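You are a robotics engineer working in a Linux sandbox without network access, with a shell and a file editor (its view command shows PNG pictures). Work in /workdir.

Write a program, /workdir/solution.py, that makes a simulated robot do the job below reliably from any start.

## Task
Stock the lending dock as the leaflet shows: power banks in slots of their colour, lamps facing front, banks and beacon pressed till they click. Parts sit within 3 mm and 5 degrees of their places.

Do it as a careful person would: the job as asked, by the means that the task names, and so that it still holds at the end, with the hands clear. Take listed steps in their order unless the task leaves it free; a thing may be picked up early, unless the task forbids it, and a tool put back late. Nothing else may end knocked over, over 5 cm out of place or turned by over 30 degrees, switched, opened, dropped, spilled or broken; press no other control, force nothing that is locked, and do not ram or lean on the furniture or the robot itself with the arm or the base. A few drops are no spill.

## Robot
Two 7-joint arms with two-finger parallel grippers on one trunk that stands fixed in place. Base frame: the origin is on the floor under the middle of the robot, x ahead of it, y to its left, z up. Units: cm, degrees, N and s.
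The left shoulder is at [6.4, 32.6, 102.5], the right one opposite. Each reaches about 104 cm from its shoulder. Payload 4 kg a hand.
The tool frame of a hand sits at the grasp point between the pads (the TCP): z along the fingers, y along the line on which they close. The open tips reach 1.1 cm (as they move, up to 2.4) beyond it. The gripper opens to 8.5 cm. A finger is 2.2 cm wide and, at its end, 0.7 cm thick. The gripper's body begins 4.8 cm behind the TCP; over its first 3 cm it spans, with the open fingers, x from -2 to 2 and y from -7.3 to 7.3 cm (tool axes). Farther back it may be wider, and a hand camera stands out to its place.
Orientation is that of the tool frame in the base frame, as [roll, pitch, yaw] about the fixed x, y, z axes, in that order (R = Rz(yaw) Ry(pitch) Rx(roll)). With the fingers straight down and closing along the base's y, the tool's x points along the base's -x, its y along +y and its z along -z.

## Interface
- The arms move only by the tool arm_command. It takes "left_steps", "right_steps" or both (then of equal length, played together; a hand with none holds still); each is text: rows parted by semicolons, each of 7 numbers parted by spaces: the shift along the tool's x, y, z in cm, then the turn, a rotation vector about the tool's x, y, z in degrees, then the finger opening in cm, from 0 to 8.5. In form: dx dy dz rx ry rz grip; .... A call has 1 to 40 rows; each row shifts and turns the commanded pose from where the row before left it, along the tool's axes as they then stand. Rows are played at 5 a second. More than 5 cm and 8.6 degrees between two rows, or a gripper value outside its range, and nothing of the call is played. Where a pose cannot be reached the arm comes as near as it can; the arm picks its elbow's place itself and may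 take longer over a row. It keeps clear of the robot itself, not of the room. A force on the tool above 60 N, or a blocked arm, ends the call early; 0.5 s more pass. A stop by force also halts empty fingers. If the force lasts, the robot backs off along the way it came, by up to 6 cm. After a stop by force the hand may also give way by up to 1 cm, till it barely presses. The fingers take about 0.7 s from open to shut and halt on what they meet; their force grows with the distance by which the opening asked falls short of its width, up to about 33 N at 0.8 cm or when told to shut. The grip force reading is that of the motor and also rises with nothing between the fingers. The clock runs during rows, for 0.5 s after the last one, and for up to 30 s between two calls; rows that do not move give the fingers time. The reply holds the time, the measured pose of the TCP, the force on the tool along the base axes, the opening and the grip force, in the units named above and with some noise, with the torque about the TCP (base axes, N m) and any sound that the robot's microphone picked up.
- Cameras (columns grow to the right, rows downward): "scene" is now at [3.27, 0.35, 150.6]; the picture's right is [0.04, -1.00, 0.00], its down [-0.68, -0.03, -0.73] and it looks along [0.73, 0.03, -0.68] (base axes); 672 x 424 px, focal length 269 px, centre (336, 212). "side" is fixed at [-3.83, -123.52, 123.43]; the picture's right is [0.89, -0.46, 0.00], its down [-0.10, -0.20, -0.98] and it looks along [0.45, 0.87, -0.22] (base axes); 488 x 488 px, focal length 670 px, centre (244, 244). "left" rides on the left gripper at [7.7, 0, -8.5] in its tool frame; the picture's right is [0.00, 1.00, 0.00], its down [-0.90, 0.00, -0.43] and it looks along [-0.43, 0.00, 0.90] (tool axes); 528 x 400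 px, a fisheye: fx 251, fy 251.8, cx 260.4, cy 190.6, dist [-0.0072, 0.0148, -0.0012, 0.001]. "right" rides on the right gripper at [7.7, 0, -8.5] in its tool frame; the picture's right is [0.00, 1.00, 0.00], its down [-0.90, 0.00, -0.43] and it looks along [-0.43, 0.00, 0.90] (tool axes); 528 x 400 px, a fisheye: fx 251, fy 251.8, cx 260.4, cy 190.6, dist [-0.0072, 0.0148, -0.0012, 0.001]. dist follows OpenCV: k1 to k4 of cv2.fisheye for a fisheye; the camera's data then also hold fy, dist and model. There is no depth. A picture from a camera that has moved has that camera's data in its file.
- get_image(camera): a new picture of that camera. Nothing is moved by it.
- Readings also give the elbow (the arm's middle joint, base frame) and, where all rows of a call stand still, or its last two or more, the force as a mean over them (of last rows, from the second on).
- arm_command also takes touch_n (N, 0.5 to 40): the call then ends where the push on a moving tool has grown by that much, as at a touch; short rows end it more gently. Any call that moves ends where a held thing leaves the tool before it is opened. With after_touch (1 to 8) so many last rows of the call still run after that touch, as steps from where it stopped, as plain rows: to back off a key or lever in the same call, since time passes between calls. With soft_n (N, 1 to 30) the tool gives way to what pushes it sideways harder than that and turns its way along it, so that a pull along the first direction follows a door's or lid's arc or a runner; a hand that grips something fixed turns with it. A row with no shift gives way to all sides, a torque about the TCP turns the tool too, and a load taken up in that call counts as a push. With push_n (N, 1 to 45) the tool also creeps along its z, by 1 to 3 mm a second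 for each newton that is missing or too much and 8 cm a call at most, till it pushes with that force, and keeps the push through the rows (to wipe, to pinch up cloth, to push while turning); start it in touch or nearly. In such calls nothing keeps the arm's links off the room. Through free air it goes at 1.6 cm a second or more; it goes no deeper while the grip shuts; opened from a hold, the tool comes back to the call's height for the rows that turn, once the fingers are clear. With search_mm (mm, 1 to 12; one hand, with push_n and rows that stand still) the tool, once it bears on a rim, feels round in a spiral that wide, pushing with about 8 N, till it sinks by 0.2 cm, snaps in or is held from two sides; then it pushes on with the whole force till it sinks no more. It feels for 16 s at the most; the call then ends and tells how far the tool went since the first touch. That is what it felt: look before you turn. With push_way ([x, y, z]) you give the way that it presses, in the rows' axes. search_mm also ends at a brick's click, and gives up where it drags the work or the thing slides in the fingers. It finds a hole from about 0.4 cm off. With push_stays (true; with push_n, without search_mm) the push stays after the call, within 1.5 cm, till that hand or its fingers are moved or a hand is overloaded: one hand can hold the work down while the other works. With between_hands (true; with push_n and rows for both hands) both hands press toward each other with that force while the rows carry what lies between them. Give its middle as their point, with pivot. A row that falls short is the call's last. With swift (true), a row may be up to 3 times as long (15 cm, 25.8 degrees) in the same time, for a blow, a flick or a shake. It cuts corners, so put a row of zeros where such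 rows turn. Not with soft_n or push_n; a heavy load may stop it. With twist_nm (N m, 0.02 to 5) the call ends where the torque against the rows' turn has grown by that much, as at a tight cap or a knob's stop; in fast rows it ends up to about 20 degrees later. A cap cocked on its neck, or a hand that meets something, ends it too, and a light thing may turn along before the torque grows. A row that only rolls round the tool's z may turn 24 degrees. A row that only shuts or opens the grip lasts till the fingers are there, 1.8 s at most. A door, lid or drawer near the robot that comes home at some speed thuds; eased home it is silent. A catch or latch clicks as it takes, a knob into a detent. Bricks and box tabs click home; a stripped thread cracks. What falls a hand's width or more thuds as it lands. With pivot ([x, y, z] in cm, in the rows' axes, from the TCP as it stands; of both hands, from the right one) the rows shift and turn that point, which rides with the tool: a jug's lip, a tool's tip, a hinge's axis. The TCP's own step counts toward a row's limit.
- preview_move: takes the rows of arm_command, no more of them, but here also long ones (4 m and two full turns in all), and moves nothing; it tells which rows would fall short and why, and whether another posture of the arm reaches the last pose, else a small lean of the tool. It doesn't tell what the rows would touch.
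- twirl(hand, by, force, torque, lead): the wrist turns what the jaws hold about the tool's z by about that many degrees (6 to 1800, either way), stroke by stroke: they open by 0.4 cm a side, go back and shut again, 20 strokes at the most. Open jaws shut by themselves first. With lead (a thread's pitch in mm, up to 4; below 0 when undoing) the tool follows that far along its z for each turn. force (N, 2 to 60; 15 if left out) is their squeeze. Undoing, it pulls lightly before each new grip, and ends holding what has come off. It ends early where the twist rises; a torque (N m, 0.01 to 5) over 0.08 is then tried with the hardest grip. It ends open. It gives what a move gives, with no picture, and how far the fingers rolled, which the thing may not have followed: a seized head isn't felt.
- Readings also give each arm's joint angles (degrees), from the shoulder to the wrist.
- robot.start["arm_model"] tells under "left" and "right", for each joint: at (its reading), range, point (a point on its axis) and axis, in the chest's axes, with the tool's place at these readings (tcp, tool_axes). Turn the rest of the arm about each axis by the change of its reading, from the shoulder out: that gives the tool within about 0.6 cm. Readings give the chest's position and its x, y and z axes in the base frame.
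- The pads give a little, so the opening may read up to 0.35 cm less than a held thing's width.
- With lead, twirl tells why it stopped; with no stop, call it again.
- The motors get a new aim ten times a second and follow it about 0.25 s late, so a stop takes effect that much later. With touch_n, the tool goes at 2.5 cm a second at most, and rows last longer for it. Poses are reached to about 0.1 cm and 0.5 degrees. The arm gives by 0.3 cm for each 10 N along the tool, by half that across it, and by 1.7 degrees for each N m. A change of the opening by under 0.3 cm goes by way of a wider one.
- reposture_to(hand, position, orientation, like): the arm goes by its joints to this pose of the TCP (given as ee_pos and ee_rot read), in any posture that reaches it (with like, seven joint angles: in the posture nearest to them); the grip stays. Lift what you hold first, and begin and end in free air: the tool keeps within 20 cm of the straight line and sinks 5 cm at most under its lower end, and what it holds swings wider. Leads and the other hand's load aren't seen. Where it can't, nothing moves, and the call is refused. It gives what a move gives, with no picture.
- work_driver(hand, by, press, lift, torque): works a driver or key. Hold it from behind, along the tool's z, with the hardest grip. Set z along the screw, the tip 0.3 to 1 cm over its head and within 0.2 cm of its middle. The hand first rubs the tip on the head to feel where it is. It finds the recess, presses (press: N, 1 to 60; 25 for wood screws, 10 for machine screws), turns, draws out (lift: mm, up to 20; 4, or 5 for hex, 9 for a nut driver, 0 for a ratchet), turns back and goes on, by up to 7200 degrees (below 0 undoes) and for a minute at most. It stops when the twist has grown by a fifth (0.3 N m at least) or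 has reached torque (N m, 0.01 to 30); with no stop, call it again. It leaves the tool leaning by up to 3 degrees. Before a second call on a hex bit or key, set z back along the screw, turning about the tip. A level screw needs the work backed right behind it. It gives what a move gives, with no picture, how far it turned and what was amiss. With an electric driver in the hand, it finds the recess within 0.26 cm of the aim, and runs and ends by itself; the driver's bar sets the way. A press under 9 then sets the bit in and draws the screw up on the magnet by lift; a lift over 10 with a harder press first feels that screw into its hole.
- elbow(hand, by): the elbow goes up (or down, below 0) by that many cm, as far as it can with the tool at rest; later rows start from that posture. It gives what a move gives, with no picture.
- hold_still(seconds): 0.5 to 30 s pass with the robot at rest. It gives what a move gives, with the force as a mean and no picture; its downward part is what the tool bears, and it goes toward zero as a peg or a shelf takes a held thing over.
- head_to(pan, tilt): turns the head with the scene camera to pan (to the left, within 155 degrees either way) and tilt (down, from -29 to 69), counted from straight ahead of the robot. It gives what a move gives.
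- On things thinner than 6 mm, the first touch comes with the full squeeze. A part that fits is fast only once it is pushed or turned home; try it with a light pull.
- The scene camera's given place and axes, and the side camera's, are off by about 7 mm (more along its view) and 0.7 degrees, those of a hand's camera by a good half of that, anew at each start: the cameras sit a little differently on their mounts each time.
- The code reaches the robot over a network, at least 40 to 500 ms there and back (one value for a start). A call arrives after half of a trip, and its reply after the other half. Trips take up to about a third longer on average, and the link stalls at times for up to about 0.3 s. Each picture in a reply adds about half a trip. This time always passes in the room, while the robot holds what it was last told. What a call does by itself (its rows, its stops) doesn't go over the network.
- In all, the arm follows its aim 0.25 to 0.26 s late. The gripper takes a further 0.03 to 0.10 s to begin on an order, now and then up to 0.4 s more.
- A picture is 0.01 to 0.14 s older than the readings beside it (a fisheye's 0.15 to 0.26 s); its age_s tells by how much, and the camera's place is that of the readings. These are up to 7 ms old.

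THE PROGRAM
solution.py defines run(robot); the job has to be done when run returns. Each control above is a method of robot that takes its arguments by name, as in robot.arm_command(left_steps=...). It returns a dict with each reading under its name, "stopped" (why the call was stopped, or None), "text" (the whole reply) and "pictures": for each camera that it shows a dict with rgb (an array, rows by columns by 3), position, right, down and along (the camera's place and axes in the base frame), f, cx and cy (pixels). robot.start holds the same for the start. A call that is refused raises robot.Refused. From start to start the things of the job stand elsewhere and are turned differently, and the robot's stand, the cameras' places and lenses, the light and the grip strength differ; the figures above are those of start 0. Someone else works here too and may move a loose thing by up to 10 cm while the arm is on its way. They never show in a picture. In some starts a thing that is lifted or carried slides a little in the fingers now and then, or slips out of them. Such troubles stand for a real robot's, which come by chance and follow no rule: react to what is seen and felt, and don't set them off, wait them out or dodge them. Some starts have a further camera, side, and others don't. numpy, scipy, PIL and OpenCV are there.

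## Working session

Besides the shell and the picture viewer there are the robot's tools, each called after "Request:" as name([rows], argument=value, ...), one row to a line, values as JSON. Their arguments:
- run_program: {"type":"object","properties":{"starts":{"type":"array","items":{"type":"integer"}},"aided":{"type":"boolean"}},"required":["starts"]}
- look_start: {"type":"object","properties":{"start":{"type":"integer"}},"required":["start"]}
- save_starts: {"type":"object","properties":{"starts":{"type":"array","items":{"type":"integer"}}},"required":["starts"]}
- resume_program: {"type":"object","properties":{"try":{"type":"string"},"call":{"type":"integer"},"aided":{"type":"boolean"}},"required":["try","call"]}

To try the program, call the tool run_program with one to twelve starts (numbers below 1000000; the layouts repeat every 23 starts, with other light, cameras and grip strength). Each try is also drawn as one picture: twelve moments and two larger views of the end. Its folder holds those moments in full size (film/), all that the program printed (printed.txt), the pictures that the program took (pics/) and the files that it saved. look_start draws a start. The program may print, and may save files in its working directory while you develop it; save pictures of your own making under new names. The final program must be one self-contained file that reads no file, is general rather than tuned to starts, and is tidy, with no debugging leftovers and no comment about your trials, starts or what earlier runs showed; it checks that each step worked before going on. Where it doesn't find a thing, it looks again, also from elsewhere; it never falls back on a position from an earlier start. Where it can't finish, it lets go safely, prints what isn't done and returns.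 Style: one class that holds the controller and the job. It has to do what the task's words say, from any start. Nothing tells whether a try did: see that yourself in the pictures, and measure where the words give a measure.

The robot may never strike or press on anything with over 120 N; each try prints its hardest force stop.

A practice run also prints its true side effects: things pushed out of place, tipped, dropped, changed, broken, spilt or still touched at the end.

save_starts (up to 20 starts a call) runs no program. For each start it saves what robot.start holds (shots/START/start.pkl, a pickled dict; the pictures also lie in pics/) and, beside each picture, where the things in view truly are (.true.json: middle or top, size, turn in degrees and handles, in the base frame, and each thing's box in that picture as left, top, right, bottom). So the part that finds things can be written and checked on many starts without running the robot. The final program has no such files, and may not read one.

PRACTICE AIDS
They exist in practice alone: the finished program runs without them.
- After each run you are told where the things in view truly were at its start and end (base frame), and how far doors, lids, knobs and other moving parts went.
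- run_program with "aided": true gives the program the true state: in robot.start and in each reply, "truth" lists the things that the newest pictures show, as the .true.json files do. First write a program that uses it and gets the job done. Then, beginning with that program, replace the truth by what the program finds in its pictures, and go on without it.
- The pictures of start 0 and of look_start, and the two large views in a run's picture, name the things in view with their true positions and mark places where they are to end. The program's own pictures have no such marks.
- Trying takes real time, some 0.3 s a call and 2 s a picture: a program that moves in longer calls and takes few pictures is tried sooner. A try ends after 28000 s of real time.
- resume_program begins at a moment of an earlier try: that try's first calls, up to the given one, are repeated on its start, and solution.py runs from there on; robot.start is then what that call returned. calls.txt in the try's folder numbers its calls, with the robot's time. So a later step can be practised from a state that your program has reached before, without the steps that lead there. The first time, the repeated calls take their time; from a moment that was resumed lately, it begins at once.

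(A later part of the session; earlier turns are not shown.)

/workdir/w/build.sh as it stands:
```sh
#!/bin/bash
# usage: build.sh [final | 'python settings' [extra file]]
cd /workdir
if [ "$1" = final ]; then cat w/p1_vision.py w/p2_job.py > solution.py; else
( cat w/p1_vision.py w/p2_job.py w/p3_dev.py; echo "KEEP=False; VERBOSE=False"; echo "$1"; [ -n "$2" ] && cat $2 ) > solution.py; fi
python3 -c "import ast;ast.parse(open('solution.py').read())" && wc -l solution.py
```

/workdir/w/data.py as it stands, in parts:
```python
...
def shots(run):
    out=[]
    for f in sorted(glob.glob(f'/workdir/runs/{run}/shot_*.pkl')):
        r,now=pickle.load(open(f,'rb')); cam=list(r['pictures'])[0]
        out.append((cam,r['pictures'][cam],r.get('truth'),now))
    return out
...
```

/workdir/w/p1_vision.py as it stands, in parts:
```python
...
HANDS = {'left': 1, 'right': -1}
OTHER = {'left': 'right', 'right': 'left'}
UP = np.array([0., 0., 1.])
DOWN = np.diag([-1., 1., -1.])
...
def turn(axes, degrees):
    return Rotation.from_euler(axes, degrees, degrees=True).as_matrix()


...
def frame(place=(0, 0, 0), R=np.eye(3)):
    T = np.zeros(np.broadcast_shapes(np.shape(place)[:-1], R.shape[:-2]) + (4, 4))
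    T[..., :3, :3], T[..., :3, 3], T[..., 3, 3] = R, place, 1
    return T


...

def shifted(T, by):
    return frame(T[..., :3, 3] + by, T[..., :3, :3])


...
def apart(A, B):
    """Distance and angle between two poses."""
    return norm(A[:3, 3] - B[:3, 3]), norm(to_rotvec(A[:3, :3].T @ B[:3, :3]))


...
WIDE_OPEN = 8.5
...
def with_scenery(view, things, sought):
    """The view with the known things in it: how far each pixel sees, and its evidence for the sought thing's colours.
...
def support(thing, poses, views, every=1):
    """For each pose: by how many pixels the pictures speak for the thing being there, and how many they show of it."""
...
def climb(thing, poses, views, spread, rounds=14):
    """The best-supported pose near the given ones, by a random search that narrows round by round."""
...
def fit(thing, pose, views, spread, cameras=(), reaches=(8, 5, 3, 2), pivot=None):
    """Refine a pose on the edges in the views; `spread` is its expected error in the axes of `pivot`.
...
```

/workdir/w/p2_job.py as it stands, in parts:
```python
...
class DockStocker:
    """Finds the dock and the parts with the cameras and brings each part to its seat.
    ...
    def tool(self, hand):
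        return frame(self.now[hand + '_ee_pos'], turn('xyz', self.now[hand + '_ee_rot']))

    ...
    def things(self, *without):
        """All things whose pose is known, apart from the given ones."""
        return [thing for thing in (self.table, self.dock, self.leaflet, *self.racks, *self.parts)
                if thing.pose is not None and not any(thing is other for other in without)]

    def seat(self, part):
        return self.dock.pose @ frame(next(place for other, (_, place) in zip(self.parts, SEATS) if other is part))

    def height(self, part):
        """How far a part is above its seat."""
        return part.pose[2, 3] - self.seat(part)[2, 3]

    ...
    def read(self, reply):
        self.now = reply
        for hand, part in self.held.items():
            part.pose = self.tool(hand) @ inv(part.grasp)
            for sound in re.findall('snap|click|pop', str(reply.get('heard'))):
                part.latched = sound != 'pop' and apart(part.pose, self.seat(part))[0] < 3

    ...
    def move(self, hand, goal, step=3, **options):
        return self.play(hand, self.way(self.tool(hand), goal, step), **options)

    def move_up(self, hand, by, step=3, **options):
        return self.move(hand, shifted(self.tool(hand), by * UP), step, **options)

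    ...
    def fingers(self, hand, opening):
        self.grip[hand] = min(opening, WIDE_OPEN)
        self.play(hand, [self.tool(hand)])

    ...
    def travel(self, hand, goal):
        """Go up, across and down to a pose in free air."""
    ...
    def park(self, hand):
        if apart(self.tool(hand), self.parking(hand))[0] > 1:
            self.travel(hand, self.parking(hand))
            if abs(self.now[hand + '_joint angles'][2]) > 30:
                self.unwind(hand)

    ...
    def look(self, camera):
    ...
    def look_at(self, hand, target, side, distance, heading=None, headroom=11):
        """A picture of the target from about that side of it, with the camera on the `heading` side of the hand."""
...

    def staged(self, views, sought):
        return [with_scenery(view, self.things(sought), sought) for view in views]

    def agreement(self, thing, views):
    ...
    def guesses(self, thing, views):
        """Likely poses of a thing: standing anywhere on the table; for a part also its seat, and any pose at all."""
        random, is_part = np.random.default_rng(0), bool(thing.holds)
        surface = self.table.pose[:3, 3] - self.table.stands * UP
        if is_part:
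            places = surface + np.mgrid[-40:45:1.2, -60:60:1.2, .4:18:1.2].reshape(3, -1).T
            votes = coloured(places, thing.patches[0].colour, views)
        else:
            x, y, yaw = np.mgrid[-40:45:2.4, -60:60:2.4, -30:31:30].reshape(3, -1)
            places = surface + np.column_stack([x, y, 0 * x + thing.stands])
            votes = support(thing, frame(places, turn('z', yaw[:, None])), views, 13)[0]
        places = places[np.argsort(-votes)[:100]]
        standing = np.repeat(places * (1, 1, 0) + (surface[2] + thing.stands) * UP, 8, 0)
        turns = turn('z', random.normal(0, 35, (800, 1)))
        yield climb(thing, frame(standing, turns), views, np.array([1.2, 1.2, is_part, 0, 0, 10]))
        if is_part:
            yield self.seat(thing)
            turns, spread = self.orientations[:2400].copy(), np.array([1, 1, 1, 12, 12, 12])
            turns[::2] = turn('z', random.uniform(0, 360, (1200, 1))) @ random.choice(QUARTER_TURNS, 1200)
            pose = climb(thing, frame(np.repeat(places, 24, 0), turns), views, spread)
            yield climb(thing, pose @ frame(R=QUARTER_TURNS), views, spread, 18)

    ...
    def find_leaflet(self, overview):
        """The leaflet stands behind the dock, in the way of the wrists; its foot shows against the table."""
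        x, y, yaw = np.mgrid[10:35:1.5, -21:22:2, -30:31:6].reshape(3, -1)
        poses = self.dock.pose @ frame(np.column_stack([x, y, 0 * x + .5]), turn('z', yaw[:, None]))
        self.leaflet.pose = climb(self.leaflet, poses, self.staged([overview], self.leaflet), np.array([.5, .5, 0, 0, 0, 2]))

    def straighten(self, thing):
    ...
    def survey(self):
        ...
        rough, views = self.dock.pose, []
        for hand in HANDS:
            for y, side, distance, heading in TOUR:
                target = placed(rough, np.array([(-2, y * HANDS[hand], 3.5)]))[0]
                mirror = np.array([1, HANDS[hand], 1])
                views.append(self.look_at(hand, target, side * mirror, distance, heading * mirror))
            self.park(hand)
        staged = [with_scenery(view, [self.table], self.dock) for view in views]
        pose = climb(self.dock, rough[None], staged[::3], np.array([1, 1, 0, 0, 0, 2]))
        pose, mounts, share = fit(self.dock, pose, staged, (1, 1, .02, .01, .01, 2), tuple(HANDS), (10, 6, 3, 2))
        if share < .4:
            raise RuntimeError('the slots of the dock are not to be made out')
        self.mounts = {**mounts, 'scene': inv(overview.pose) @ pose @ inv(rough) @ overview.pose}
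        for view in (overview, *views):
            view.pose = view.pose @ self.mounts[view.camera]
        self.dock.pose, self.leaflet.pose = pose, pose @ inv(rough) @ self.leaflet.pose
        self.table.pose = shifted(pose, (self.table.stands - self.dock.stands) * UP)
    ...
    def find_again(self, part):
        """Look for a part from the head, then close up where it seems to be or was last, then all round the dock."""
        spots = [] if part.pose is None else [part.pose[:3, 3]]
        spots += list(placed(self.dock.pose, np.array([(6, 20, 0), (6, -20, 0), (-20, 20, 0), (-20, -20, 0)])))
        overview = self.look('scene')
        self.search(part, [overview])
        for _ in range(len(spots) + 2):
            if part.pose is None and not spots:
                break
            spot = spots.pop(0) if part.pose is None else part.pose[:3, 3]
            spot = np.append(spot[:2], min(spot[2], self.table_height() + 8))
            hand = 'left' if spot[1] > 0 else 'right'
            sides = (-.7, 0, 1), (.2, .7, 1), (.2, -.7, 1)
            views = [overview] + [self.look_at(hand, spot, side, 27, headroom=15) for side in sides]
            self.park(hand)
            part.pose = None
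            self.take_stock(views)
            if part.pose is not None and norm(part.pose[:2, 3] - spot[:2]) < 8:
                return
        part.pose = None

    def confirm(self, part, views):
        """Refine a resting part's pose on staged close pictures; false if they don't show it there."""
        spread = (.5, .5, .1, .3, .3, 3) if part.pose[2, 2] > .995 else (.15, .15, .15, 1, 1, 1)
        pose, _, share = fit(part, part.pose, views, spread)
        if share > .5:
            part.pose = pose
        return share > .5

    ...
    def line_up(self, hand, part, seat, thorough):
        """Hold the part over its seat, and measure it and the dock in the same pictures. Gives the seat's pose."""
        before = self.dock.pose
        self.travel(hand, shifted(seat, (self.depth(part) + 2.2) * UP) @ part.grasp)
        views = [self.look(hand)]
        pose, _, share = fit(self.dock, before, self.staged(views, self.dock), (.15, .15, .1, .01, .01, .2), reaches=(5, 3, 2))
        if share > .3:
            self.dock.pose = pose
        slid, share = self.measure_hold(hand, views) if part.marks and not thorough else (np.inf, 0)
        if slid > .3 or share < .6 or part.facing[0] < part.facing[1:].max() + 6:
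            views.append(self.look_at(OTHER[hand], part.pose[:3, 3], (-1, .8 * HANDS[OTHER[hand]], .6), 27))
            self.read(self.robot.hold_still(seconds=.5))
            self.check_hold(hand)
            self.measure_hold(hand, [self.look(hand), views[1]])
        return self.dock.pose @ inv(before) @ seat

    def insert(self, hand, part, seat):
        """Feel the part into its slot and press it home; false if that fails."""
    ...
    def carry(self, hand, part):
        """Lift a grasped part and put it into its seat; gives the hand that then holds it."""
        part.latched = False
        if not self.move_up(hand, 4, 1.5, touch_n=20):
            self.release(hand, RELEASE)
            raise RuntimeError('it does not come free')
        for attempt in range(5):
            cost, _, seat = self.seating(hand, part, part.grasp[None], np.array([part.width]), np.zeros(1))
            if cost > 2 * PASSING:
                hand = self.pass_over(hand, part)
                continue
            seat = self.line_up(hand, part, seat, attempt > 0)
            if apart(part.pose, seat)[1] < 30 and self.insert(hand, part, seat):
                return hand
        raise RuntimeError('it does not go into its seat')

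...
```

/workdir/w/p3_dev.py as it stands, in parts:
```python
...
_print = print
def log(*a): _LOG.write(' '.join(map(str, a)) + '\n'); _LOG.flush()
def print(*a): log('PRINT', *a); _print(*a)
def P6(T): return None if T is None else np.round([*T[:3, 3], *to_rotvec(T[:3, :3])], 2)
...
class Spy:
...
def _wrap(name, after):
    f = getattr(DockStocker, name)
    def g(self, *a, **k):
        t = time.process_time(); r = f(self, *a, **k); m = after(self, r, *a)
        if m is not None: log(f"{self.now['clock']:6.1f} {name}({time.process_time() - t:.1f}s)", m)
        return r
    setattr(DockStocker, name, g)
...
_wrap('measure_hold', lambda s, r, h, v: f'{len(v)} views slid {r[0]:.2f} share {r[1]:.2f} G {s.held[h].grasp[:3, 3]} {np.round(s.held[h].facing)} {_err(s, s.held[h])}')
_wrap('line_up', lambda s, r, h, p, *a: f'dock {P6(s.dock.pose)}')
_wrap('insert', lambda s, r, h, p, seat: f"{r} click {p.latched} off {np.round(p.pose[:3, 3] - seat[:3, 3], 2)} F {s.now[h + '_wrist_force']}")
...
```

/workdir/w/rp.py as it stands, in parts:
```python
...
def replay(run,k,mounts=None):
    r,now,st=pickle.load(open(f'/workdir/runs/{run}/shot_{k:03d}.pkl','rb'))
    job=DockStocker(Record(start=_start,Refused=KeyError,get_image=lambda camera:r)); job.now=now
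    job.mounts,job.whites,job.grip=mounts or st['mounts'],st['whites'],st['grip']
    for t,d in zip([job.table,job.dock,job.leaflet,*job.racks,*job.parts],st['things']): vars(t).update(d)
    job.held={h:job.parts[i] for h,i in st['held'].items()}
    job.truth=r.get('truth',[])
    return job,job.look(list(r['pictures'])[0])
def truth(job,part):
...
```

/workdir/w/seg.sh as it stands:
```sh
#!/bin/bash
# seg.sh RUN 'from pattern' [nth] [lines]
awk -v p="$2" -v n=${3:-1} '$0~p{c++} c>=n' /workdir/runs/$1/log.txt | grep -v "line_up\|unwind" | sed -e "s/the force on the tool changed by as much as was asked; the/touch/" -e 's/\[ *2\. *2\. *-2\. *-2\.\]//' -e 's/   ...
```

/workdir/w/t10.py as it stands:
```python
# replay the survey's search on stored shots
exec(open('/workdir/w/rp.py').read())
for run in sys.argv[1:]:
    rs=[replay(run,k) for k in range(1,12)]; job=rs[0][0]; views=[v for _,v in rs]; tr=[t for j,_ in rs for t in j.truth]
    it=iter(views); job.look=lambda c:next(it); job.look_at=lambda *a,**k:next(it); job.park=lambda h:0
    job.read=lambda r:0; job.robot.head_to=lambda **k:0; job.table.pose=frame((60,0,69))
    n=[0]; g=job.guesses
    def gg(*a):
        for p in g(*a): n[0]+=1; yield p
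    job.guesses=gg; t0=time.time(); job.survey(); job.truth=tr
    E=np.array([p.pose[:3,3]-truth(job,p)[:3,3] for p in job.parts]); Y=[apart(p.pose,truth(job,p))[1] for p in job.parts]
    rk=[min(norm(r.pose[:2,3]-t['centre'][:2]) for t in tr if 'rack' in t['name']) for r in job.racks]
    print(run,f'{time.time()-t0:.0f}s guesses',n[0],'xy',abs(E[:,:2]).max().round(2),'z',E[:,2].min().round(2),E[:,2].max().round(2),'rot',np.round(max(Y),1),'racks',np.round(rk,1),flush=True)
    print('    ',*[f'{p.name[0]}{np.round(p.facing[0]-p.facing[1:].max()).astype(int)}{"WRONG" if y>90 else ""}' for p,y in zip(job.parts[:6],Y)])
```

```bash
cd /workdir; ls runs/019_start202 | grep -v shot_ | head; w/seg.sh 019_start202 'plan_pick.*sign' 1 14 190
cat > w/t6.py <<'E'
exec(open('/workdir/w/rp.py').read())
for run in sorted(glob.glob('/workdir/runs/019_*')):
    o=[]
    for f in sorted(glob.glob(run+'/shot_*.pkl'))[11:]:
        r,now,st=pickle.load(open(f,'rb')); T=st['things'][5+6]['pose']
        y=round(np.degrees(np.arctan2(-T[0,1],T[1,1])),1)
        if not o or o[-1][1]!=y: o.append((int(f[-7:-4]),float(y)))
    print(run[-3:],o)
E
python3 w/t6.py
```

```text
calls.txt
film
film.png
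log.txt
pics
printed.txt
solution.py
 498.9 plan_pick(0.9s) sign left at [0. 0.32 3.77] z [ 0. -0.77 -0.64] cam [ 0. 0.64 -0.77] w 0.6
[37l] 522.2 confirm(0.1s) sign True 0.88 
[38l][39r][40l] 549.4 measure_hold(1.5s) 2 views slid 0.16 share 0.78 G [-0.01 0.18 3.71] 
 ! 240 558.4 left ['stopped in row 5 (left hand): touch c'] [76.48, 12.16, 87.8] [0.3, 0.1, 0.5] 0.6
 558.4 insert(0.0s) True click False off [ 0.01 -0.06 -0.06] F [0.3, 0.1, 0.5]
[41l] 561.9 confirm(0.1s) sign False 0.45 
PRINT sign: it is not to be seen in its seat
[42s] 578.7 search(0.3s) sign [78.13 12.23 82.88 0. -0. -0.57] [0.84/0.89]
[43l][44l][45l] 608.6 search(1.2s) sign [76.22 12.04 84.22 0. -0.07 0.02] [0.6/0.72 0.59/0.82]
PRINT The dock is stocked.
END 608.6 cpu 86.156503338
200 [(12, 28.7), (33, -0.5), (36, -0.1)]
201 [(12, -7.0), (31, -0.4), (34, -0.0)]
202 [(12, -4.9), (33, 0.5), (36, 0.0)]
203 [(12, 8.3), (31, 0.2), (34, 0.0)]
204 [(12, -1.2), (35, -0.0)]
205 [(12, 30.1), (31, 0.3), (34, 0.0)]
206 [(12, -37.6), (31, 0.1)]
207 [(12, 7.0), (35, 0.1), (38, 0.0)]
208 [(12, -5.1), (31, 0.2), (34, 0.1)]
209 [(12, 3.1), (31, 0.0), (34, 0.2)]
```

```bash
cd /workdir; for d in runs/015_* runs/016_*; do grep -q END $d/log.txt 2>/dev/null || continue; echo -n "${d##*/} "; awk '/plan_pick.*beacon/{c=1} /plan_pick.*sign/{c=0} c' $d/log.txt | grep -o "z \[[^]]*\] cam\|yaw [-0-9.]*\|first touch: \[[^]]*\]\|slid [0-9.]*" | tr '\n' ' ' | sed 's/  */ /g'; echo; done; for d in runs/019_*; do echo -n "${d##*/} "; awk '/plan_pick.*beacon/{c=1} /plan_pick.*sign/{c=0} c' $d/log.txt | grep -o "z \[[^]]*\] cam\|first touch: \[[^]]*\]\|slid [0-9.]*" | tr '\n' ' '| sed 's/  */ /g'; echo; done
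```

```text
015_start104 z [-0. 0. -1.] cam yaw -0.3 slid 0.03 yaw -0.2 yaw -0.1 
015_start105 z [-0. 0. -1.] cam yaw 0.7 slid 0.03 yaw 0.8 first touch: [-0.07, -0.05, -1.24] yaw 1.2 
016_start102 z [-0. 0. -1.] cam yaw 0.8 slid 0.06 yaw 0.9 first touch: [0.0, -0.05, -0.08] yaw 1.3 
016_start103 z [-0. 0. -1.] cam yaw 0.7 slid 0.09 yaw 7.4 first touch: [-0.08, -0.08, -1.25] yaw 8.1 
016_start107 z [-0. 0. -1.] cam yaw 0.5 slid 0.10 yaw 0.1 yaw 0.9 
016_start108 z [-0. 0. -1.] cam yaw -0.4 slid 0.06 yaw -0.2 yaw 0.1 
016_start109 z [ 0.09 0. -1. ] cam yaw -0.6 slid 0.04 yaw 0.1 first touch: [0.02, 0.03, -0.07] yaw 0.3 
016_start111 z [ 0.09 0. -1. ] cam yaw -0.7 slid 0.13 yaw -0.6 first touch: [-0.03, 0.0, -0.08] yaw -0.5 
016_start114 z [-0. 0. -1.] cam yaw -0.0 slid 0.03 yaw -0.1 yaw -0.4 
016_start116 z [-0. 0. -1.] cam yaw 0.2 slid 0.22 yaw 0.4 yaw 0.5 
016_start118 z [-0. 0. -1.] cam yaw 0.7 slid 0.09 yaw 1.4 first touch: [-0.04, -0.03, -0.08] yaw 1.1 
016_start119 z [-0. 0. -1.] cam yaw 0.1 slid 0.06 yaw 0.8 yaw 0.8 
019_start200 z [-0. 0. -1.] cam slid 0.09 first touch: [-0.12, -0.07, -1.33] 
019_start201 z [ 0.09 0. -1. ] cam slid 0.07 
019_start202 z [ 0.42 0. -0.91] cam slid 0.11 first touch: [0.19, -0.03, -1.35] 
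019_start203 z [ 0.09 0. -1. ] cam slid 0.07 
019_start204 z [-0. 0. -1.] cam slid 0.06 
019_start205 z [ 0.17 0. -0.98] cam slid 0.77 
019_start206 z [-0. 0. -1.] cam slid 0.18 
019_start207 z [ 0.17 0. -0.98] cam slid 0.05 first touch: [0.05, -0.05, -0.07] 
019_start208 z [-0. 0. -1.] cam slid 0.05 first touch: [-0.07, -0.04, -1.22] 
019_start209 z [ 0.34 0. -0.94] cam slid 0.16 first touch: [0.15, -0.02, -1.36] 
```

View /workdir/runs/019_start202/film.png

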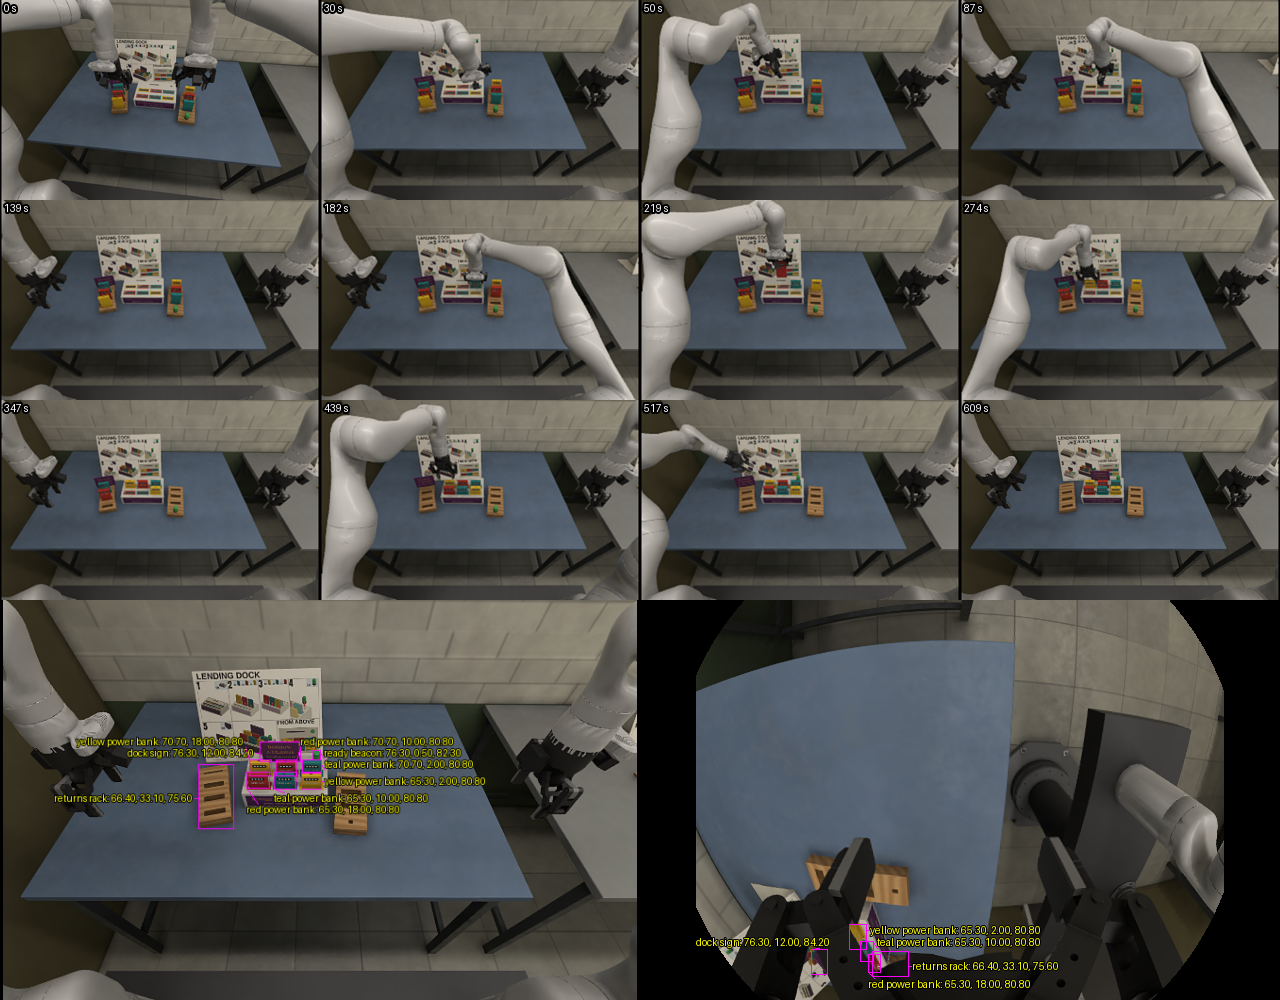

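```bash
cd /workdir; tail -2 runs/019_start204/calls.txt | cut -c1-150; cat > w/x_lean.py <<'E'

def run(robot):
    spy = Spy(robot); real = robot.start
    spy.start = pickle.load(open('/workdir/shots/0/start.pkl', 'rb'))
    job = spy.job = DockStocker(spy); job.now = real
    job.dock.pose = frame((55.5, -10, 77.5))
    for p in job.parts: p.pose = job.seat(p)
    sign = job.parts[7]; h = 'right'
    def tell(what):
        job.look('scene')
        _print(what, [(t['name'][:9], t['centre'], t['tilt'], t['yaw']) for t in spy.truth if 'sign' in t['name'] or 'lending' in t['name']], np.round(job.tool(h)[:3, 3], 2), job.now[h + '_wrist_force'])
    job.grip[h] = 3
    at = frame((61.5, -8, 89.2), turn('z', 90) @ DOWN)
    job.travel(h, shifted(at, 6 * UP)); job.move(h, at, 2, touch_n=3); tell('start')
    for d in (1, -1, 1):
        job.move(h, shifted(at, (2.4 * d, 0, 0)), .3, touch_n=1.5)
        job.move(h, at, .5); tell(f'pushed {d}')
    job.move_up(h, 10); job.fingers(h, .2)
    at = frame((43.5, -10, 80), turn('z', 0) @ DOWN)
    job.travel(h, shifted(at, 14 * UP)); job.move(h, at, 2, touch_n=3); tell('before dock')
    job.move(h, shifted(at, (5, 0, 0)), .3, touch_n=30); tell('pushed dock')
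    job.move(h, at, 1); job.move_up(h, 15); job.park(h); tell('end')
E
w/build.sh "KEEP=False" w/x_lean.py
```

```text
259 513.3 s preview_move
260 518.2 s arm_command
1317 solution.py
```

Request:
resume_program(try="019_start204", call=260, aided=true)

```text
start 204: the program ran to its end; ended at 596 s after 28 calls; force stops 0; side effects: none; picture: runs/020_start204/film.png
truly, at the start (base frame, cm): dock sign middle [69.3, 18.1, 80.3], turned -65.0 degrees; red power bank middle [62.2, -30.9, 80.2], turned -93.0 degrees; teal power bank middle [64.0, 15.6, 80.2], turned -65.0 degrees; yellow power bank middle [53.7, 10.7, 80.2], turned 115.0 degrees; yellow power bank middle [67.8, -31.1, 80.2], turned -93.0 degrees; red power bank middle [58.8, 13.2, 80.2], turned -65.0 degrees; teal power bank middle [56.5, -30.6, 80.2], turned 87.0 degrees; ready beacon middle [50.5, -30.3, 78.5], turned -93.0 degrees; returns rack middle [61.4, 14.4, 75.6], turned -65.0 degrees; lending dock middle [55.5, -10.0, 77.5], turned -90.0 degrees; returns rack middle [59.3, -30.7, 75.6], turned -93.0 degrees
truly, at the end (base frame, cm): dock sign middle [69.3, 18.1, 80.3], turned -65.0 degrees; red power bank middle [57.2, -10.0, 80.8], turned -90.0 degrees; teal power bank middle [64.0, 15.6, 80.2], turned -65.0 degrees; yellow power bank middle [52.5, -2.0, 81.8], turned -90.0 degrees; yellow power bank middle [51.7, -17.9, 80.8], turned -90.0 degrees; red power bank middle [51.6, -2.1, 88.1], turned -90.0 degrees; teal power bank middle [57.1, -18.0, 80.8], turned -91.0 degrees; ready beacon middle [62.7, -19.5, 82.3], turned -92.0 degrees; returns rack middle [59.3, -30.7, 75.6], turned -93.0 degrees; returns rack middle [61.4, 14.4, 75.6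], turned -65.0 degrees; lending dock middle [57.0, -10.0, 77.5], turned -90.0 degrees
start [('dock sign', [69.3, 18.1, 80.3], 0, -65.0), ('lending d', [55.5, -10.0, 77.5], 0, -90.0)] [61.43 -7.96 89.18] [-0.3, -0.4, 0.4]
pushed 1 [('dock sign', [69.3, 18.1, 80.3], 0, -65.0), ('lending d', [55.5, -10.0, 77.5], 0, -90.0)] [61.5  -7.99 89.31] [0.2, 0.2, 0.0]
pushed -1 [('dock sign', [69.3, 18.1, 80.3], 0, -65.0), ('lending d', [55.5, -10.0, 77.5], 0, -90.0)] [61.43 -8.03 89.18] [-0.1, -0.1, -0.4]
pushed 1 [('dock sign', [69.3, 18.1, 80.3], 0, -65.0), ('lending d', [55.5, -10.0, 77.5], 0, -90.0)] [61.54 -7.98 89.27] [0.1, 0.7, 0.6]
before dock [('dock sign', [69.3, 18.1, 80.3], 0, -65.0), ('lending d', [55.5, -10.0, 77.5], 0, -90.0)] [ 43.46 -10.09  79.88] [-0.4, -0.2, -0.1]
pushed dock [('dock sign', [69.3, 18.1, 80.3], 0, -65.0), ('lending d', [57.0, -10.0, 77.5], 0, -90.0)] [47.38 -9.91 79.9 ] [-20.8, -2.1, 1.5]
end [('dock sign', [69.3, 18.1, 80.3], 0, -65.0), ('lending d', [57.0, -10.0, 77.5], 0, -90.0)] [ 41.92 -42.   104.01] [0.7, -1.3, 0.1]
```

```bash
cd /workdir; cat > w/t6.py <<'E'
exec(open('/workdir/w/rp.py').read())
rnd=np.random.default_rng(0)
for run in sorted(glob.glob('/workdir/runs/019_*')):
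    run=run.split('/')[-1]; o=[]; m=[]; last=None
    for f in sorted(glob.glob(f'/workdir/runs/{run}/shot_*.pkl'))[11:]:
        k=int(f[-7:-4]); r,now,st=pickle.load(open(f,'rb')); cam=list(r['pictures'])[0]
        if cam in st['held'] and st['held'][cam]!=last:
            last=st['held'][cam]; job,v=replay(run,k); S=job.staged([v],job.dock)
            pose,_,share=fit(job.dock,job.dock.pose,S,(.15,.15,.1,.01,.01,.2),reaches=(5,3,2))
            o.append(f'{share:.2f}/{apart(pose,job.dock.pose)[0]:.2f}')
            d=rnd.uniform(1,8); P=shifted(job.dock.pose,d*turn('z',rnd.uniform(0,360))[:,0]); m.append(f'{d:.0f}:{fit(job.dock,P,S,(.15,.15,.1,.01,.01,.2),reaches=(5,3,2))[2]:.2f}')
    print(run[-3:],*o,' | ',*m)
E
python3 w/t6.py
```

```text
200 1.00/0.02 0.97/0.03 0.98/0.05 0.98/0.04 0.95/0.07 0.87/0.05 0.97/0.07 0.83/0.08  |  5:0.19 1:0.20 7:0.13 5:0.22 5:0.00 7:0.00 7:0.00 6:0.02
201 1.00/0.08 0.95/0.04 0.99/0.13 0.97/0.14 0.97/0.10 0.88/0.03 0.94/0.14 0.94/0.11  |  7:0.00 3:0.25 1:0.01 6:0.00 5:0.00 8:0.00 6:0.00 6:0.01
202 0.99/0.08 0.99/0.14 0.92/0.04 0.98/0.13 0.96/0.12 0.89/0.05 0.98/0.06 0.75/0.05  |  2:0.51 5:0.00 4:0.00 8:0.17 5:0.03 5:0.05 4:0.02 3:0.00
203 0.99/0.12 0.97/0.07 1.00/0.12 0.98/0.10 0.97/0.07 0.92/0.06 0.98/0.02 0.98/0.06  |  2:0.01 7:0.09 7:0.00 3:0.19 4:0.00 3:0.16 4:0.00 2:0.00
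204 0.99/0.13 0.95/0.12 0.99/0.16 0.97/0.16 0.99/0.14 0.97/0.05 0.95/0.12 0.87/0.07  |  3:0.00 2:0.25 4:0.18 5:0.04 4:0.00 4:0.00 5:0.00 8:0.00
205 0.97/0.06 0.96/0.09 0.98/0.04 0.98/0.03 0.99/0.09 0.97/0.01 0.98/0.07 0.71/0.10  |  6:0.00 5:0.01 4:0.33 6:0.04 2:0.54 7:0.00 1:0.21 8:0.01
206 0.98/0.07 0.99/0.11 0.92/0.13 0.98/0.10 0.99/0.08 0.93/0.06 0.91/0.12 0.96/0.10  |  2:0.36 7:0.06 4:0.30 7:0.05 3:0.15 4:0.00 1:0.55 5:0.00
207 0.99/0.05 0.97/0.07 0.99/0.10 0.97/0.03 0.97/0.06 0.90/0.02 0.97/0.02 0.94/0.06  |  6:0.00 6:0.00 8:0.00 7:0.00 3:0.08 8:0.00 3:0.42 7:0.09
208 0.99/0.10 0.97/0.09 0.98/0.02 0.98/0.06 0.96/0.03 0.89/0.02 0.96/0.05 0.84/0.05  |  2:0.53 5:0.00 7:0.00 3:0.14 7:0.00 8:0.15 5:0.00 7:0.00
209 0.99/0.12 0.98/0.11 0.90/0.09 0.98/0.09 0.96/0.05 0.90/0.06 0.97/0.16 0.71/0.20  |  4:0.23 1:0.66 4:0.16 1:0.96 2:0.61 3:0.07 8:0.00 7:0.00
```

```bash
cd /workdir; python3 - <<'E'
def rep(a,b):
    global s
    assert s.count(a)==1,(s.count(a),a); s=s.replace(a,b)
p='w/p1_vision.py'; s=open(p).read()
rep('''def shifted(T, by):''','''def level_poses(grid):
    """The poses of a grid of shifts along x and y and turns about z."""
    x, y, yaw = grid.reshape(3, -1)
    return frame(np.column_stack([x, y, 0 * x]), turn('z', yaw[:, None]))


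def shifted(T, by):''')
open(p,'w').write(s)
p='w/p2_job.py'; s=open(p).read()
rep('''            x, y, yaw = np.mgrid[-40:45:2.4, -60:60:2.4, -30:31:30].reshape(3, -1)
            places = surface + np.column_stack([x, y, 0 * x + thing.stands])
            votes = support(thing, frame(places, turn('z', yaw[:, None])), views, 13)[0]
''','''            poses = shifted(level_poses(np.mgrid[-40:45:2.4, -60:60:2.4, -30:31:30]), surface + thing.stands * UP)
            places, votes = poses[:, :3, 3], support(thing, poses, views, 13)[0]
''')
rep('''        x, y, yaw = np.mgrid[10:35:1.5, -21:22:2, -30:31:6].reshape(3, -1)
        poses = self.dock.pose @ frame(np.column_stack([x, y, 0 * x + .5]), turn('z', yaw[:, None]))
        self.leaflet.pose = climb(self.leaflet, poses, self.staged([overview], self.leaflet), np.array([.5, .5, 0, 0, 0, 2]))
''','''        beside_dock = shifted(self.dock.pose, (self.leaflet.stands - self.dock.stands) * UP)
        poses = beside_dock @ level_poses(np.mgrid[10:35:1.5, -21:22:2, -30:31:6])
        self.leaflet.pose = climb(self.leaflet, poses, self.staged([overview], self.leaflet), (.5, .5, 0, 0, 0, 2))
''')
rep("np.array([1.2, 1.2, is_part, 0, 0, 10])","(1.2, 1.2, is_part, 0, 0, 10)")
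rep("np.array([1, 1, 1, 12, 12, 12])","(1, 1, 1, 12, 12, 12)")
rep("np.array([1, 1, 0, 0, 0, 2])","(1, 1, 0, 0, 0, 2)")
rep('''    def staged(self, views, sought):
        return [with_scenery(view, self.things(sought), sought) for view in views]
''','''    def look_round(self, hand, spot):
        """Pictures of a spot from three sides, taken from well above all that may lie about."""
        views = [self.look_at(hand, spot, side, 27, headroom=15) for side in ((-.7, 0, 1), (.2, .7, 1), (.2, -.7, 1))]
        self.park(hand)
        return views

    def staged(self, views, sought, *unknown):
        return [with_scenery(view, self.things(sought, *unknown), sought) for view in views]
''')
rep('''            hand = 'left' if spot[1] > 0 else 'right'
            sides = (-.7, 0, 1), (.2, .7, 1), (.2, -.7, 1)
            views = [overview] + [self.look_at(hand, spot, side, 27, headroom=15) for side in sides]
            self.park(hand)
''','''            views = [overview, *self.look_round('left' if spot[1] > 0 else 'right', spot)]
''')
rep('''    def confirm(self, part, views):''','''    def follow_dock(self, hand):
        """Look for the dock all round its place, with the head and a free hand; true if it has been moved."""
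        before, seated = self.dock.pose, [part for part in self.parts if part.seated]
        views = [self.look('scene'), *self.look_round(hand, before[:3, 3])]
        poses = before @ level_poses(np.mgrid[-12:13:1.5, -12:13:1.5, -20:21:10])
        self.place_dock(climb(self.dock, poses, self.staged(views, self.dock, *seated), (.5, .5, 0, 0, 0, 3)))
        pose, _, share = fit(self.dock, self.dock.pose, self.staged(views[1:], self.dock), (.5, .5, .02, .01, .01, 1))
        moved = share > .5 and np.any(np.greater(apart(before, pose), (.3, 1)))
        self.place_dock(pose if moved else before)
        return moved

    def confirm(self, part, views):''')
rep('''    def height(self, part):''','''    def place_dock(self, pose):
        """Note a new pose of the dock, and of all that is seated in it."""
        self.dock.pose = pose
        for part in self.parts:
            if part.seated:
                part.pose = self.seat(part)

    def height(self, part):''')
rep('''        """Hold the part over its seat, and measure it and the dock in the same pictures. Gives the seat's pose."""
''','''        """Hold the part over its seat, and measure it and the dock in the same pictures.

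        Gives the seat's pose, or none if the dock has been moved away.
        """
''')
rep('''        pose, _, share = fit(self.dock, before, self.staged(views, self.dock), (.15, .15, .1, .01, .01, .2), reaches=(5, 3, 2))
        if share > .3:
            self.dock.pose = pose
''','''        spread = (.15, .15, .1, .01, .01, .2)
        pose, _, share = fit(self.dock, before, self.staged(views, self.dock), spread, reaches=(5, 3, 2))
        if share < .6 and self.follow_dock(OTHER[hand]):
            return None
        if share > .3:
            self.place_dock(pose)
''')
rep("            if apart(part.pose, seat)[1] < 30 and self.insert(hand, part, seat):","            if seat is not None and apart(part.pose, seat)[1] < 30 and self.insert(hand, part, seat):")
open(p,'w').write(s)
p='w/p3_dev.py'; s=open(p).read()
rep("_wrap('line_up',","_wrap('follow_dock', lambda s, r, h: f'FOLLOW {r} {fit.share} {P6(s.dock.pose)} true {[(t[\"centre\"], t[\"yaw\"]) for t in s.robot.truth if \"lending\" in t[\"name\"]]}')\n_wrap('line_up',")
open(p,'w').write(s)
E
cat > w/x_lean.py <<'E'

_carry = DockStocker.carry
def carry(self, hand, part):
    k = [p is part for p in self.parts].index(True)
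    rnd = np.random.default_rng(int(abs(self.robot.start['left_ee_pos'][0]) * 100))
    if k == rnd.choice(PUSH) and not getattr(self, 'pushed', False):
        self.pushed = True; h = OTHER[hand]; self.fingers(h, .2)
        at = frame(self.dock.pose[:3, 3] + (-12.5, HANDS[h] * rnd.uniform(0, 2.5), 2.5), turn('y', -15) @ DOWN)
        self.travel(h, shifted(at, 14 * UP)); self.move(h, at, 2, touch_n=3)
        self.move(h, shifted(at, (3 + rnd.uniform(2, 6), 0, 0)), .4); log('DROPP PUSHED', k, self.now[h + '_wrist_force'])
        self.move(h, at, 1); self.move_up(h, 15); self.grip[h] = WIDE_OPEN; self.park(h)
    return _carry(self, hand, part)
DockStocker.carry = carry
def run(robot):
    spy = Spy(robot); job = spy.job = DockStocker(spy)
    try: job.run()
    except Exception: log(traceback.format_exc()); raise
    sign = job.parts[7]; h = 'right' if sign.pose[1, 3] < 0 else 'left'
    def tell(what):
        job.look('scene')
        print(what, [(t['centre'], t['tilt'], t['yaw']) for t in spy.truth if 'sign' in t['name'] or 'lending' in t['name']])
    job.grip[h] = 3
    at = shifted(sign.pose @ frame(R=turn('x', -25 * HANDS[h]) @ turn('z', 90) @ DOWN), 5 * UP)
    job.travel(h, shifted(at, 6 * UP)); job.move(h, at, 2, touch_n=3); tell('start')
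    for d in (1, -1, 1):
        job.move(h, shifted(at, (2.2 * d, 0, 0)), .3, touch_n=1.5)
        job.move(h, at, .5); tell(f'pushed {d}')
    job.move_up(h, 10); job.park(h)
E
w/build.sh "KEEP=True; PUSH=[0,2,4,6,7]" w/x_lean.py; timeout 300 python3 w/t10.py 019_start200 2>&1 | tail -3 | cut -c1-200
```

```text
1356 solution.py
    E=np.array([p.pose[:3,3]-truth(job,p)[:3,3] for p in job.parts]); Y=[apart(p.pose,truth(job,p))[1] for p in job.parts]
                             ~~~~~~~~~~~~^^^^^^
TypeError: 'NoneType' object is not subscriptable
```

Request:
run_program(starts=[204,208,206,203], aided=true)

```text
start 204: the program ran to its end; ended at 587 s after 294 calls; force stops 0; side effects: none; picture: runs/021_start204/film.png
truly, at the start (base frame, cm): dock sign middle [69.3, 18.1, 80.3], turned -65.0 degrees; red power bank middle [62.2, -30.9, 80.2], turned -93.0 degrees; teal power bank middle [64.0, 15.6, 80.2], turned -65.0 degrees; yellow power bank middle [53.7, 10.7, 80.2], turned 115.0 degrees; yellow power bank middle [67.8, -31.1, 80.2], turned -93.0 degrees; red power bank middle [58.8, 13.2, 80.2], turned -65.0 degrees; teal power bank middle [56.5, -30.6, 80.2], turned 87.0 degrees; ready beacon middle [50.5, -30.3, 78.5], turned -93.0 degrees; returns rack middle [61.4, 14.4, 75.6], turned -65.0 degrees; lending dock middle [55.5, -10.0, 77.5], turned -90.0 degrees; returns rack middle [59.3, -30.7, 75.6], turned -93.0 degrees
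truly, at the end (base frame, cm): dock sign middle [64.1, -8.1, 84.2], turned -89.0 degrees; red power bank middle [58.1, -10.1, 80.8], turned -89.0 degrees; teal power bank middle [52.7, -10.2, 80.8], turned -89.0 degrees; yellow power bank middle [58.0, -2.1, 80.8], turned -89.0 degrees; yellow power bank middle [52.8, -18.2, 80.8], turned -88.0 degrees; red power bank middle [52.6, -2.2, 80.8], turned -89.0 degrees; teal power bank middle [58.2, -18.1, 80.8], turned -89.0 degrees; ready beacon middle [63.9, -19.5, 82.3], turned -98.0 degrees; returns rack middle [59.3, -30.7, 75.6], turned -93.0 degrees; returns rack middle [61.4, 14.4, 75.6], turned -65.0 degrees; lending dock middle [57.9, -10.1, 77.5], turned -89.0 degrees
The dock is stocked.
start [([63.7, -8.1, 84.2], 2, -89.0), ([57.9, -10.1, 77.5], 0, -89.0)]
pushed 1 [([64.1, -8.1, 84.2], 3, -89.0), ([57.9, -10.1, 77.5], 0, -89.0)]
pushed -1 [([63.6, -8.1, 84.2], 3, -89.0), ([57.9, -10.1, 77.5], 0, -89.0)]
pushed 1 [([64.1, -8.1, 84.2], 3, -89.0), ([57.9, -10.1, 77.5], 0, -89.0)]

start 208: the program ran to its end; ended at 614 s after 296 calls; force stops 0; side effects: none; picture: runs/021_start208/film.png
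truly, at the start (base frame, cm): dock sign middle [64.6, 16.1, 80.3], turned -108.0 degrees; red power bank middle [57.7, -36.4, 80.2], turned -96.0 degrees; teal power bank middle [59.0, 17.9, 80.2], turned -108.0 degrees; yellow power bank middle [48.1, 21.4, 80.2], turned 72.0 degrees; yellow power bank middle [63.3, -37.0, 80.2], turned -96.0 degrees; red power bank middle [53.5, 19.7, 80.2], turned -108.0 degrees; teal power bank middle [52.0, -35.8, 80.2], turned 84.0 degrees; ready beacon middle [46.1, -35.2, 78.5], turned -96.0 degrees; returns rack middle [54.8, -36.1, 75.6], turned -96.0 degrees; returns rack middle [56.2, 18.8, 75.6], turned -108.0 degrees; lending dock middle [60.5, -10.0, 77.5], turned -90.0 degrees; leaflet middle [89.3, -2.5, 87.3], turned -108.0 degrees
truly, at the end (base frame, cm): dock sign middle [71.6, -8.3, 84.2], turned -91.0 degrees; red power bank middle [65.5, -10.3, 80.8], turned -91.0 degrees; teal power bank middle [60.1, -10.2, 80.8], turned -91.0 degrees; yellow power bank middle [65.6, -2.3, 80.8], turned -90.0 degrees; yellow power bank middle [60.0, -18.2, 80.8], turned -90.0 degrees; red power bank middle [60.2, -2.2, 80.8], turned -90.0 degrees; teal power bank middle [65.4, -18.3, 80.8], turned -91.0 degrees; ready beacon middle [71.0, -19.8, 82.3], turned 59.0 degrees; returns rack middle [54.8, -36.1, 75.6], turned -96.0 degrees; returns rack middle [56.2, 18.8, 75.6], turned -108.0 degrees
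The dock is stocked.
start [([71.4, -8.3, 84.2], 0, -91.0), ([65.3, -10.2, 77.5], 0, -91.0)]
pushed 1 [([71.6, -8.3, 84.2], 3, -91.0), ([65.3, -10.2, 77.5], 0, -91.0)]
pushed -1 [([71.1, -8.3, 84.2], 3, -91.0), ([65.3, -10.2, 77.5], 0, -91.0)]
pushed 1 [([71.6, -8.3, 84.2], 3, -91.0), ([65.3, -10.2, 77.5], 0, -91.0)]

start 206: the program ran to its end; ended at 608 s after 309 calls; force stops 0; side effects: none; picture: runs/021_start206/film.png
truly, at the start (base frame, cm): dock sign middle [70.7, 35.6, 80.3], turned -63.0 degrees; red power bank middle [56.6, -25.4, 80.2], turned -127.0 degrees; teal power bank middle [65.5, 33.0, 80.2], turned -63.0 degrees; yellow power bank middle [55.3, 27.9, 80.2], turned 117.0 degrees; yellow power bank middle [61.1, -28.9, 80.2], turned -127.0 degrees; red power bank middle [60.4, 30.4, 80.2], turned -63.0 degrees; teal power bank middle [52.1, -22.0, 80.2], turned 53.0 degrees; ready beacon middle [47.4, -18.3, 78.5], turned -127.0 degrees; returns rack middle [54.3, -23.7, 75.6], turned -127.0 degrees; lending dock middle [55.5, 5.0, 77.5], turned -90.0 degrees; returns rack middle [62.9, 31.7, 75.6], turned -63.0 degrees
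truly, at the end (base frame, cm): dock sign middle [63.1, 7.1, 84.2], turned -90.0 degrees; red power bank middle [57.1, 5.1, 80.8], turned -90.0 degrees; teal power bank middle [51.7, 5.1, 80.8], turned -90.0 degrees; yellow power bank middle [57.1, 13.1, 80.8], turned -90.0 degrees; yellow power bank middle [51.6, -2.9, 80.8], turned -90.0 degrees; red power bank middle [51.7, 13.1, 80.8], turned -90.0 degrees; teal power bank middle [57.0, -2.9, 80.8], turned -90.0 degrees; ready beacon middle [62.6, -4.4, 82.3], turned -90.0 degrees; returns rack middle [54.3, -23.7, 75.6], turned -127.0 degrees; returns rack middle [62.9, 31.7, 75.6], turned -63.0 degrees
The dock is stocked.
start [([62.9, 7.1, 84.2], 0, -90.0), ([56.9, 5.1, 77.5], 0, -90.0)]
pushed 1 [([63.1, 7.1, 84.2], 3, -90.0), ([56.9, 5.1, 77.5], 0, -90.0)]
pushed -1 [([62.6, 7.1, 84.2], 3, -90.0), ([56.9, 5.1, 77.5], 0, -90.0)]
pushed 1 [([63.1, 7.1, 84.2], 3, -90.0), ([56.9, 5.1, 77.5], 0, -90.0)]

start 203: the program ran to its end; ended at 803 s after 404 calls; force stops 3, the hardest at 74 N; side effects: none; picture: runs/021_start203/film.png
truly, at the start (base frame, cm): dock sign middle [77.0, 30.9, 80.3], turned -106.0 degrees; red power bank middle [63.6, -18.8, 80.2], turned -81.0 degrees; teal power bank middle [71.3, 32.5, 80.2], turned -106.0 degrees; yellow power bank middle [60.4, 35.6, 80.2], turned 74.0 degrees; yellow power bank middle [69.1, -17.9, 80.2], turned -81.0 degrees; red power bank middle [65.8, 34.0, 80.2], turned -106.0 degrees; teal power bank middle [57.9, -19.6, 80.2], turned 99.0 degrees; ready beacon middle [52.0, -20.6, 78.5], turned -81.0 degrees; returns rack middle [60.7, -19.2, 75.6], turned -81.0 degrees; lending dock middle [60.5, 5.0, 77.5], turned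 -90.0 degrees; returns rack middle [68.5, 33.3, 75.6], turned -106.0 degrees
truly, at the end (base frame, cm): dock sign middle [68.9, 7.2, 84.2], turned -89.0 degrees; red power bank middle [62.9, 5.2, 80.8], turned -89.0 degrees; teal power bank middle [57.5, 5.1, 80.8], turned -89.0 degrees; yellow power bank middle [62.8, 13.2, 80.8], turned -89.0 degrees; yellow power bank middle [57.6, -2.9, 80.8], turned -89.0 degrees; red power bank middle [57.4, 13.1, 80.8], turned -89.0 degrees; teal power bank middle [63.0, -2.8, 80.8], turned -89.0 degrees; ready beacon middle [68.6, -4.3, 82.3], turned -89.0 degrees; returns rack middle [68.5, 33.3, 75.6], turned -106.0 degrees; returns rack middle [60.7, -19.2, 75.6], turned -81.0 degrees
teal: the right hand was stopped on its way
teal: the right hand was stopped on its way
The dock is stocked.
start [([68.7, 7.2, 84.2], 0, -89.0), ([62.7, 5.2, 77.5], 0, -89.0)]
pushed 1 [([68.9, 7.2, 84.2], 3, -89.0), ([62.7, 5.2, 77.5], 0, -89.0)]
pushed -1 [([68.4, 7.2, 84.2], 3, -89.0), ([62.7, 5.2, 77.5], 0, -89.0)]
pushed 1 [([68.9, 7.2, 84.2], 3, -89.0), ([62.7, 5.2, 77.5], 0, -89.0)]
```

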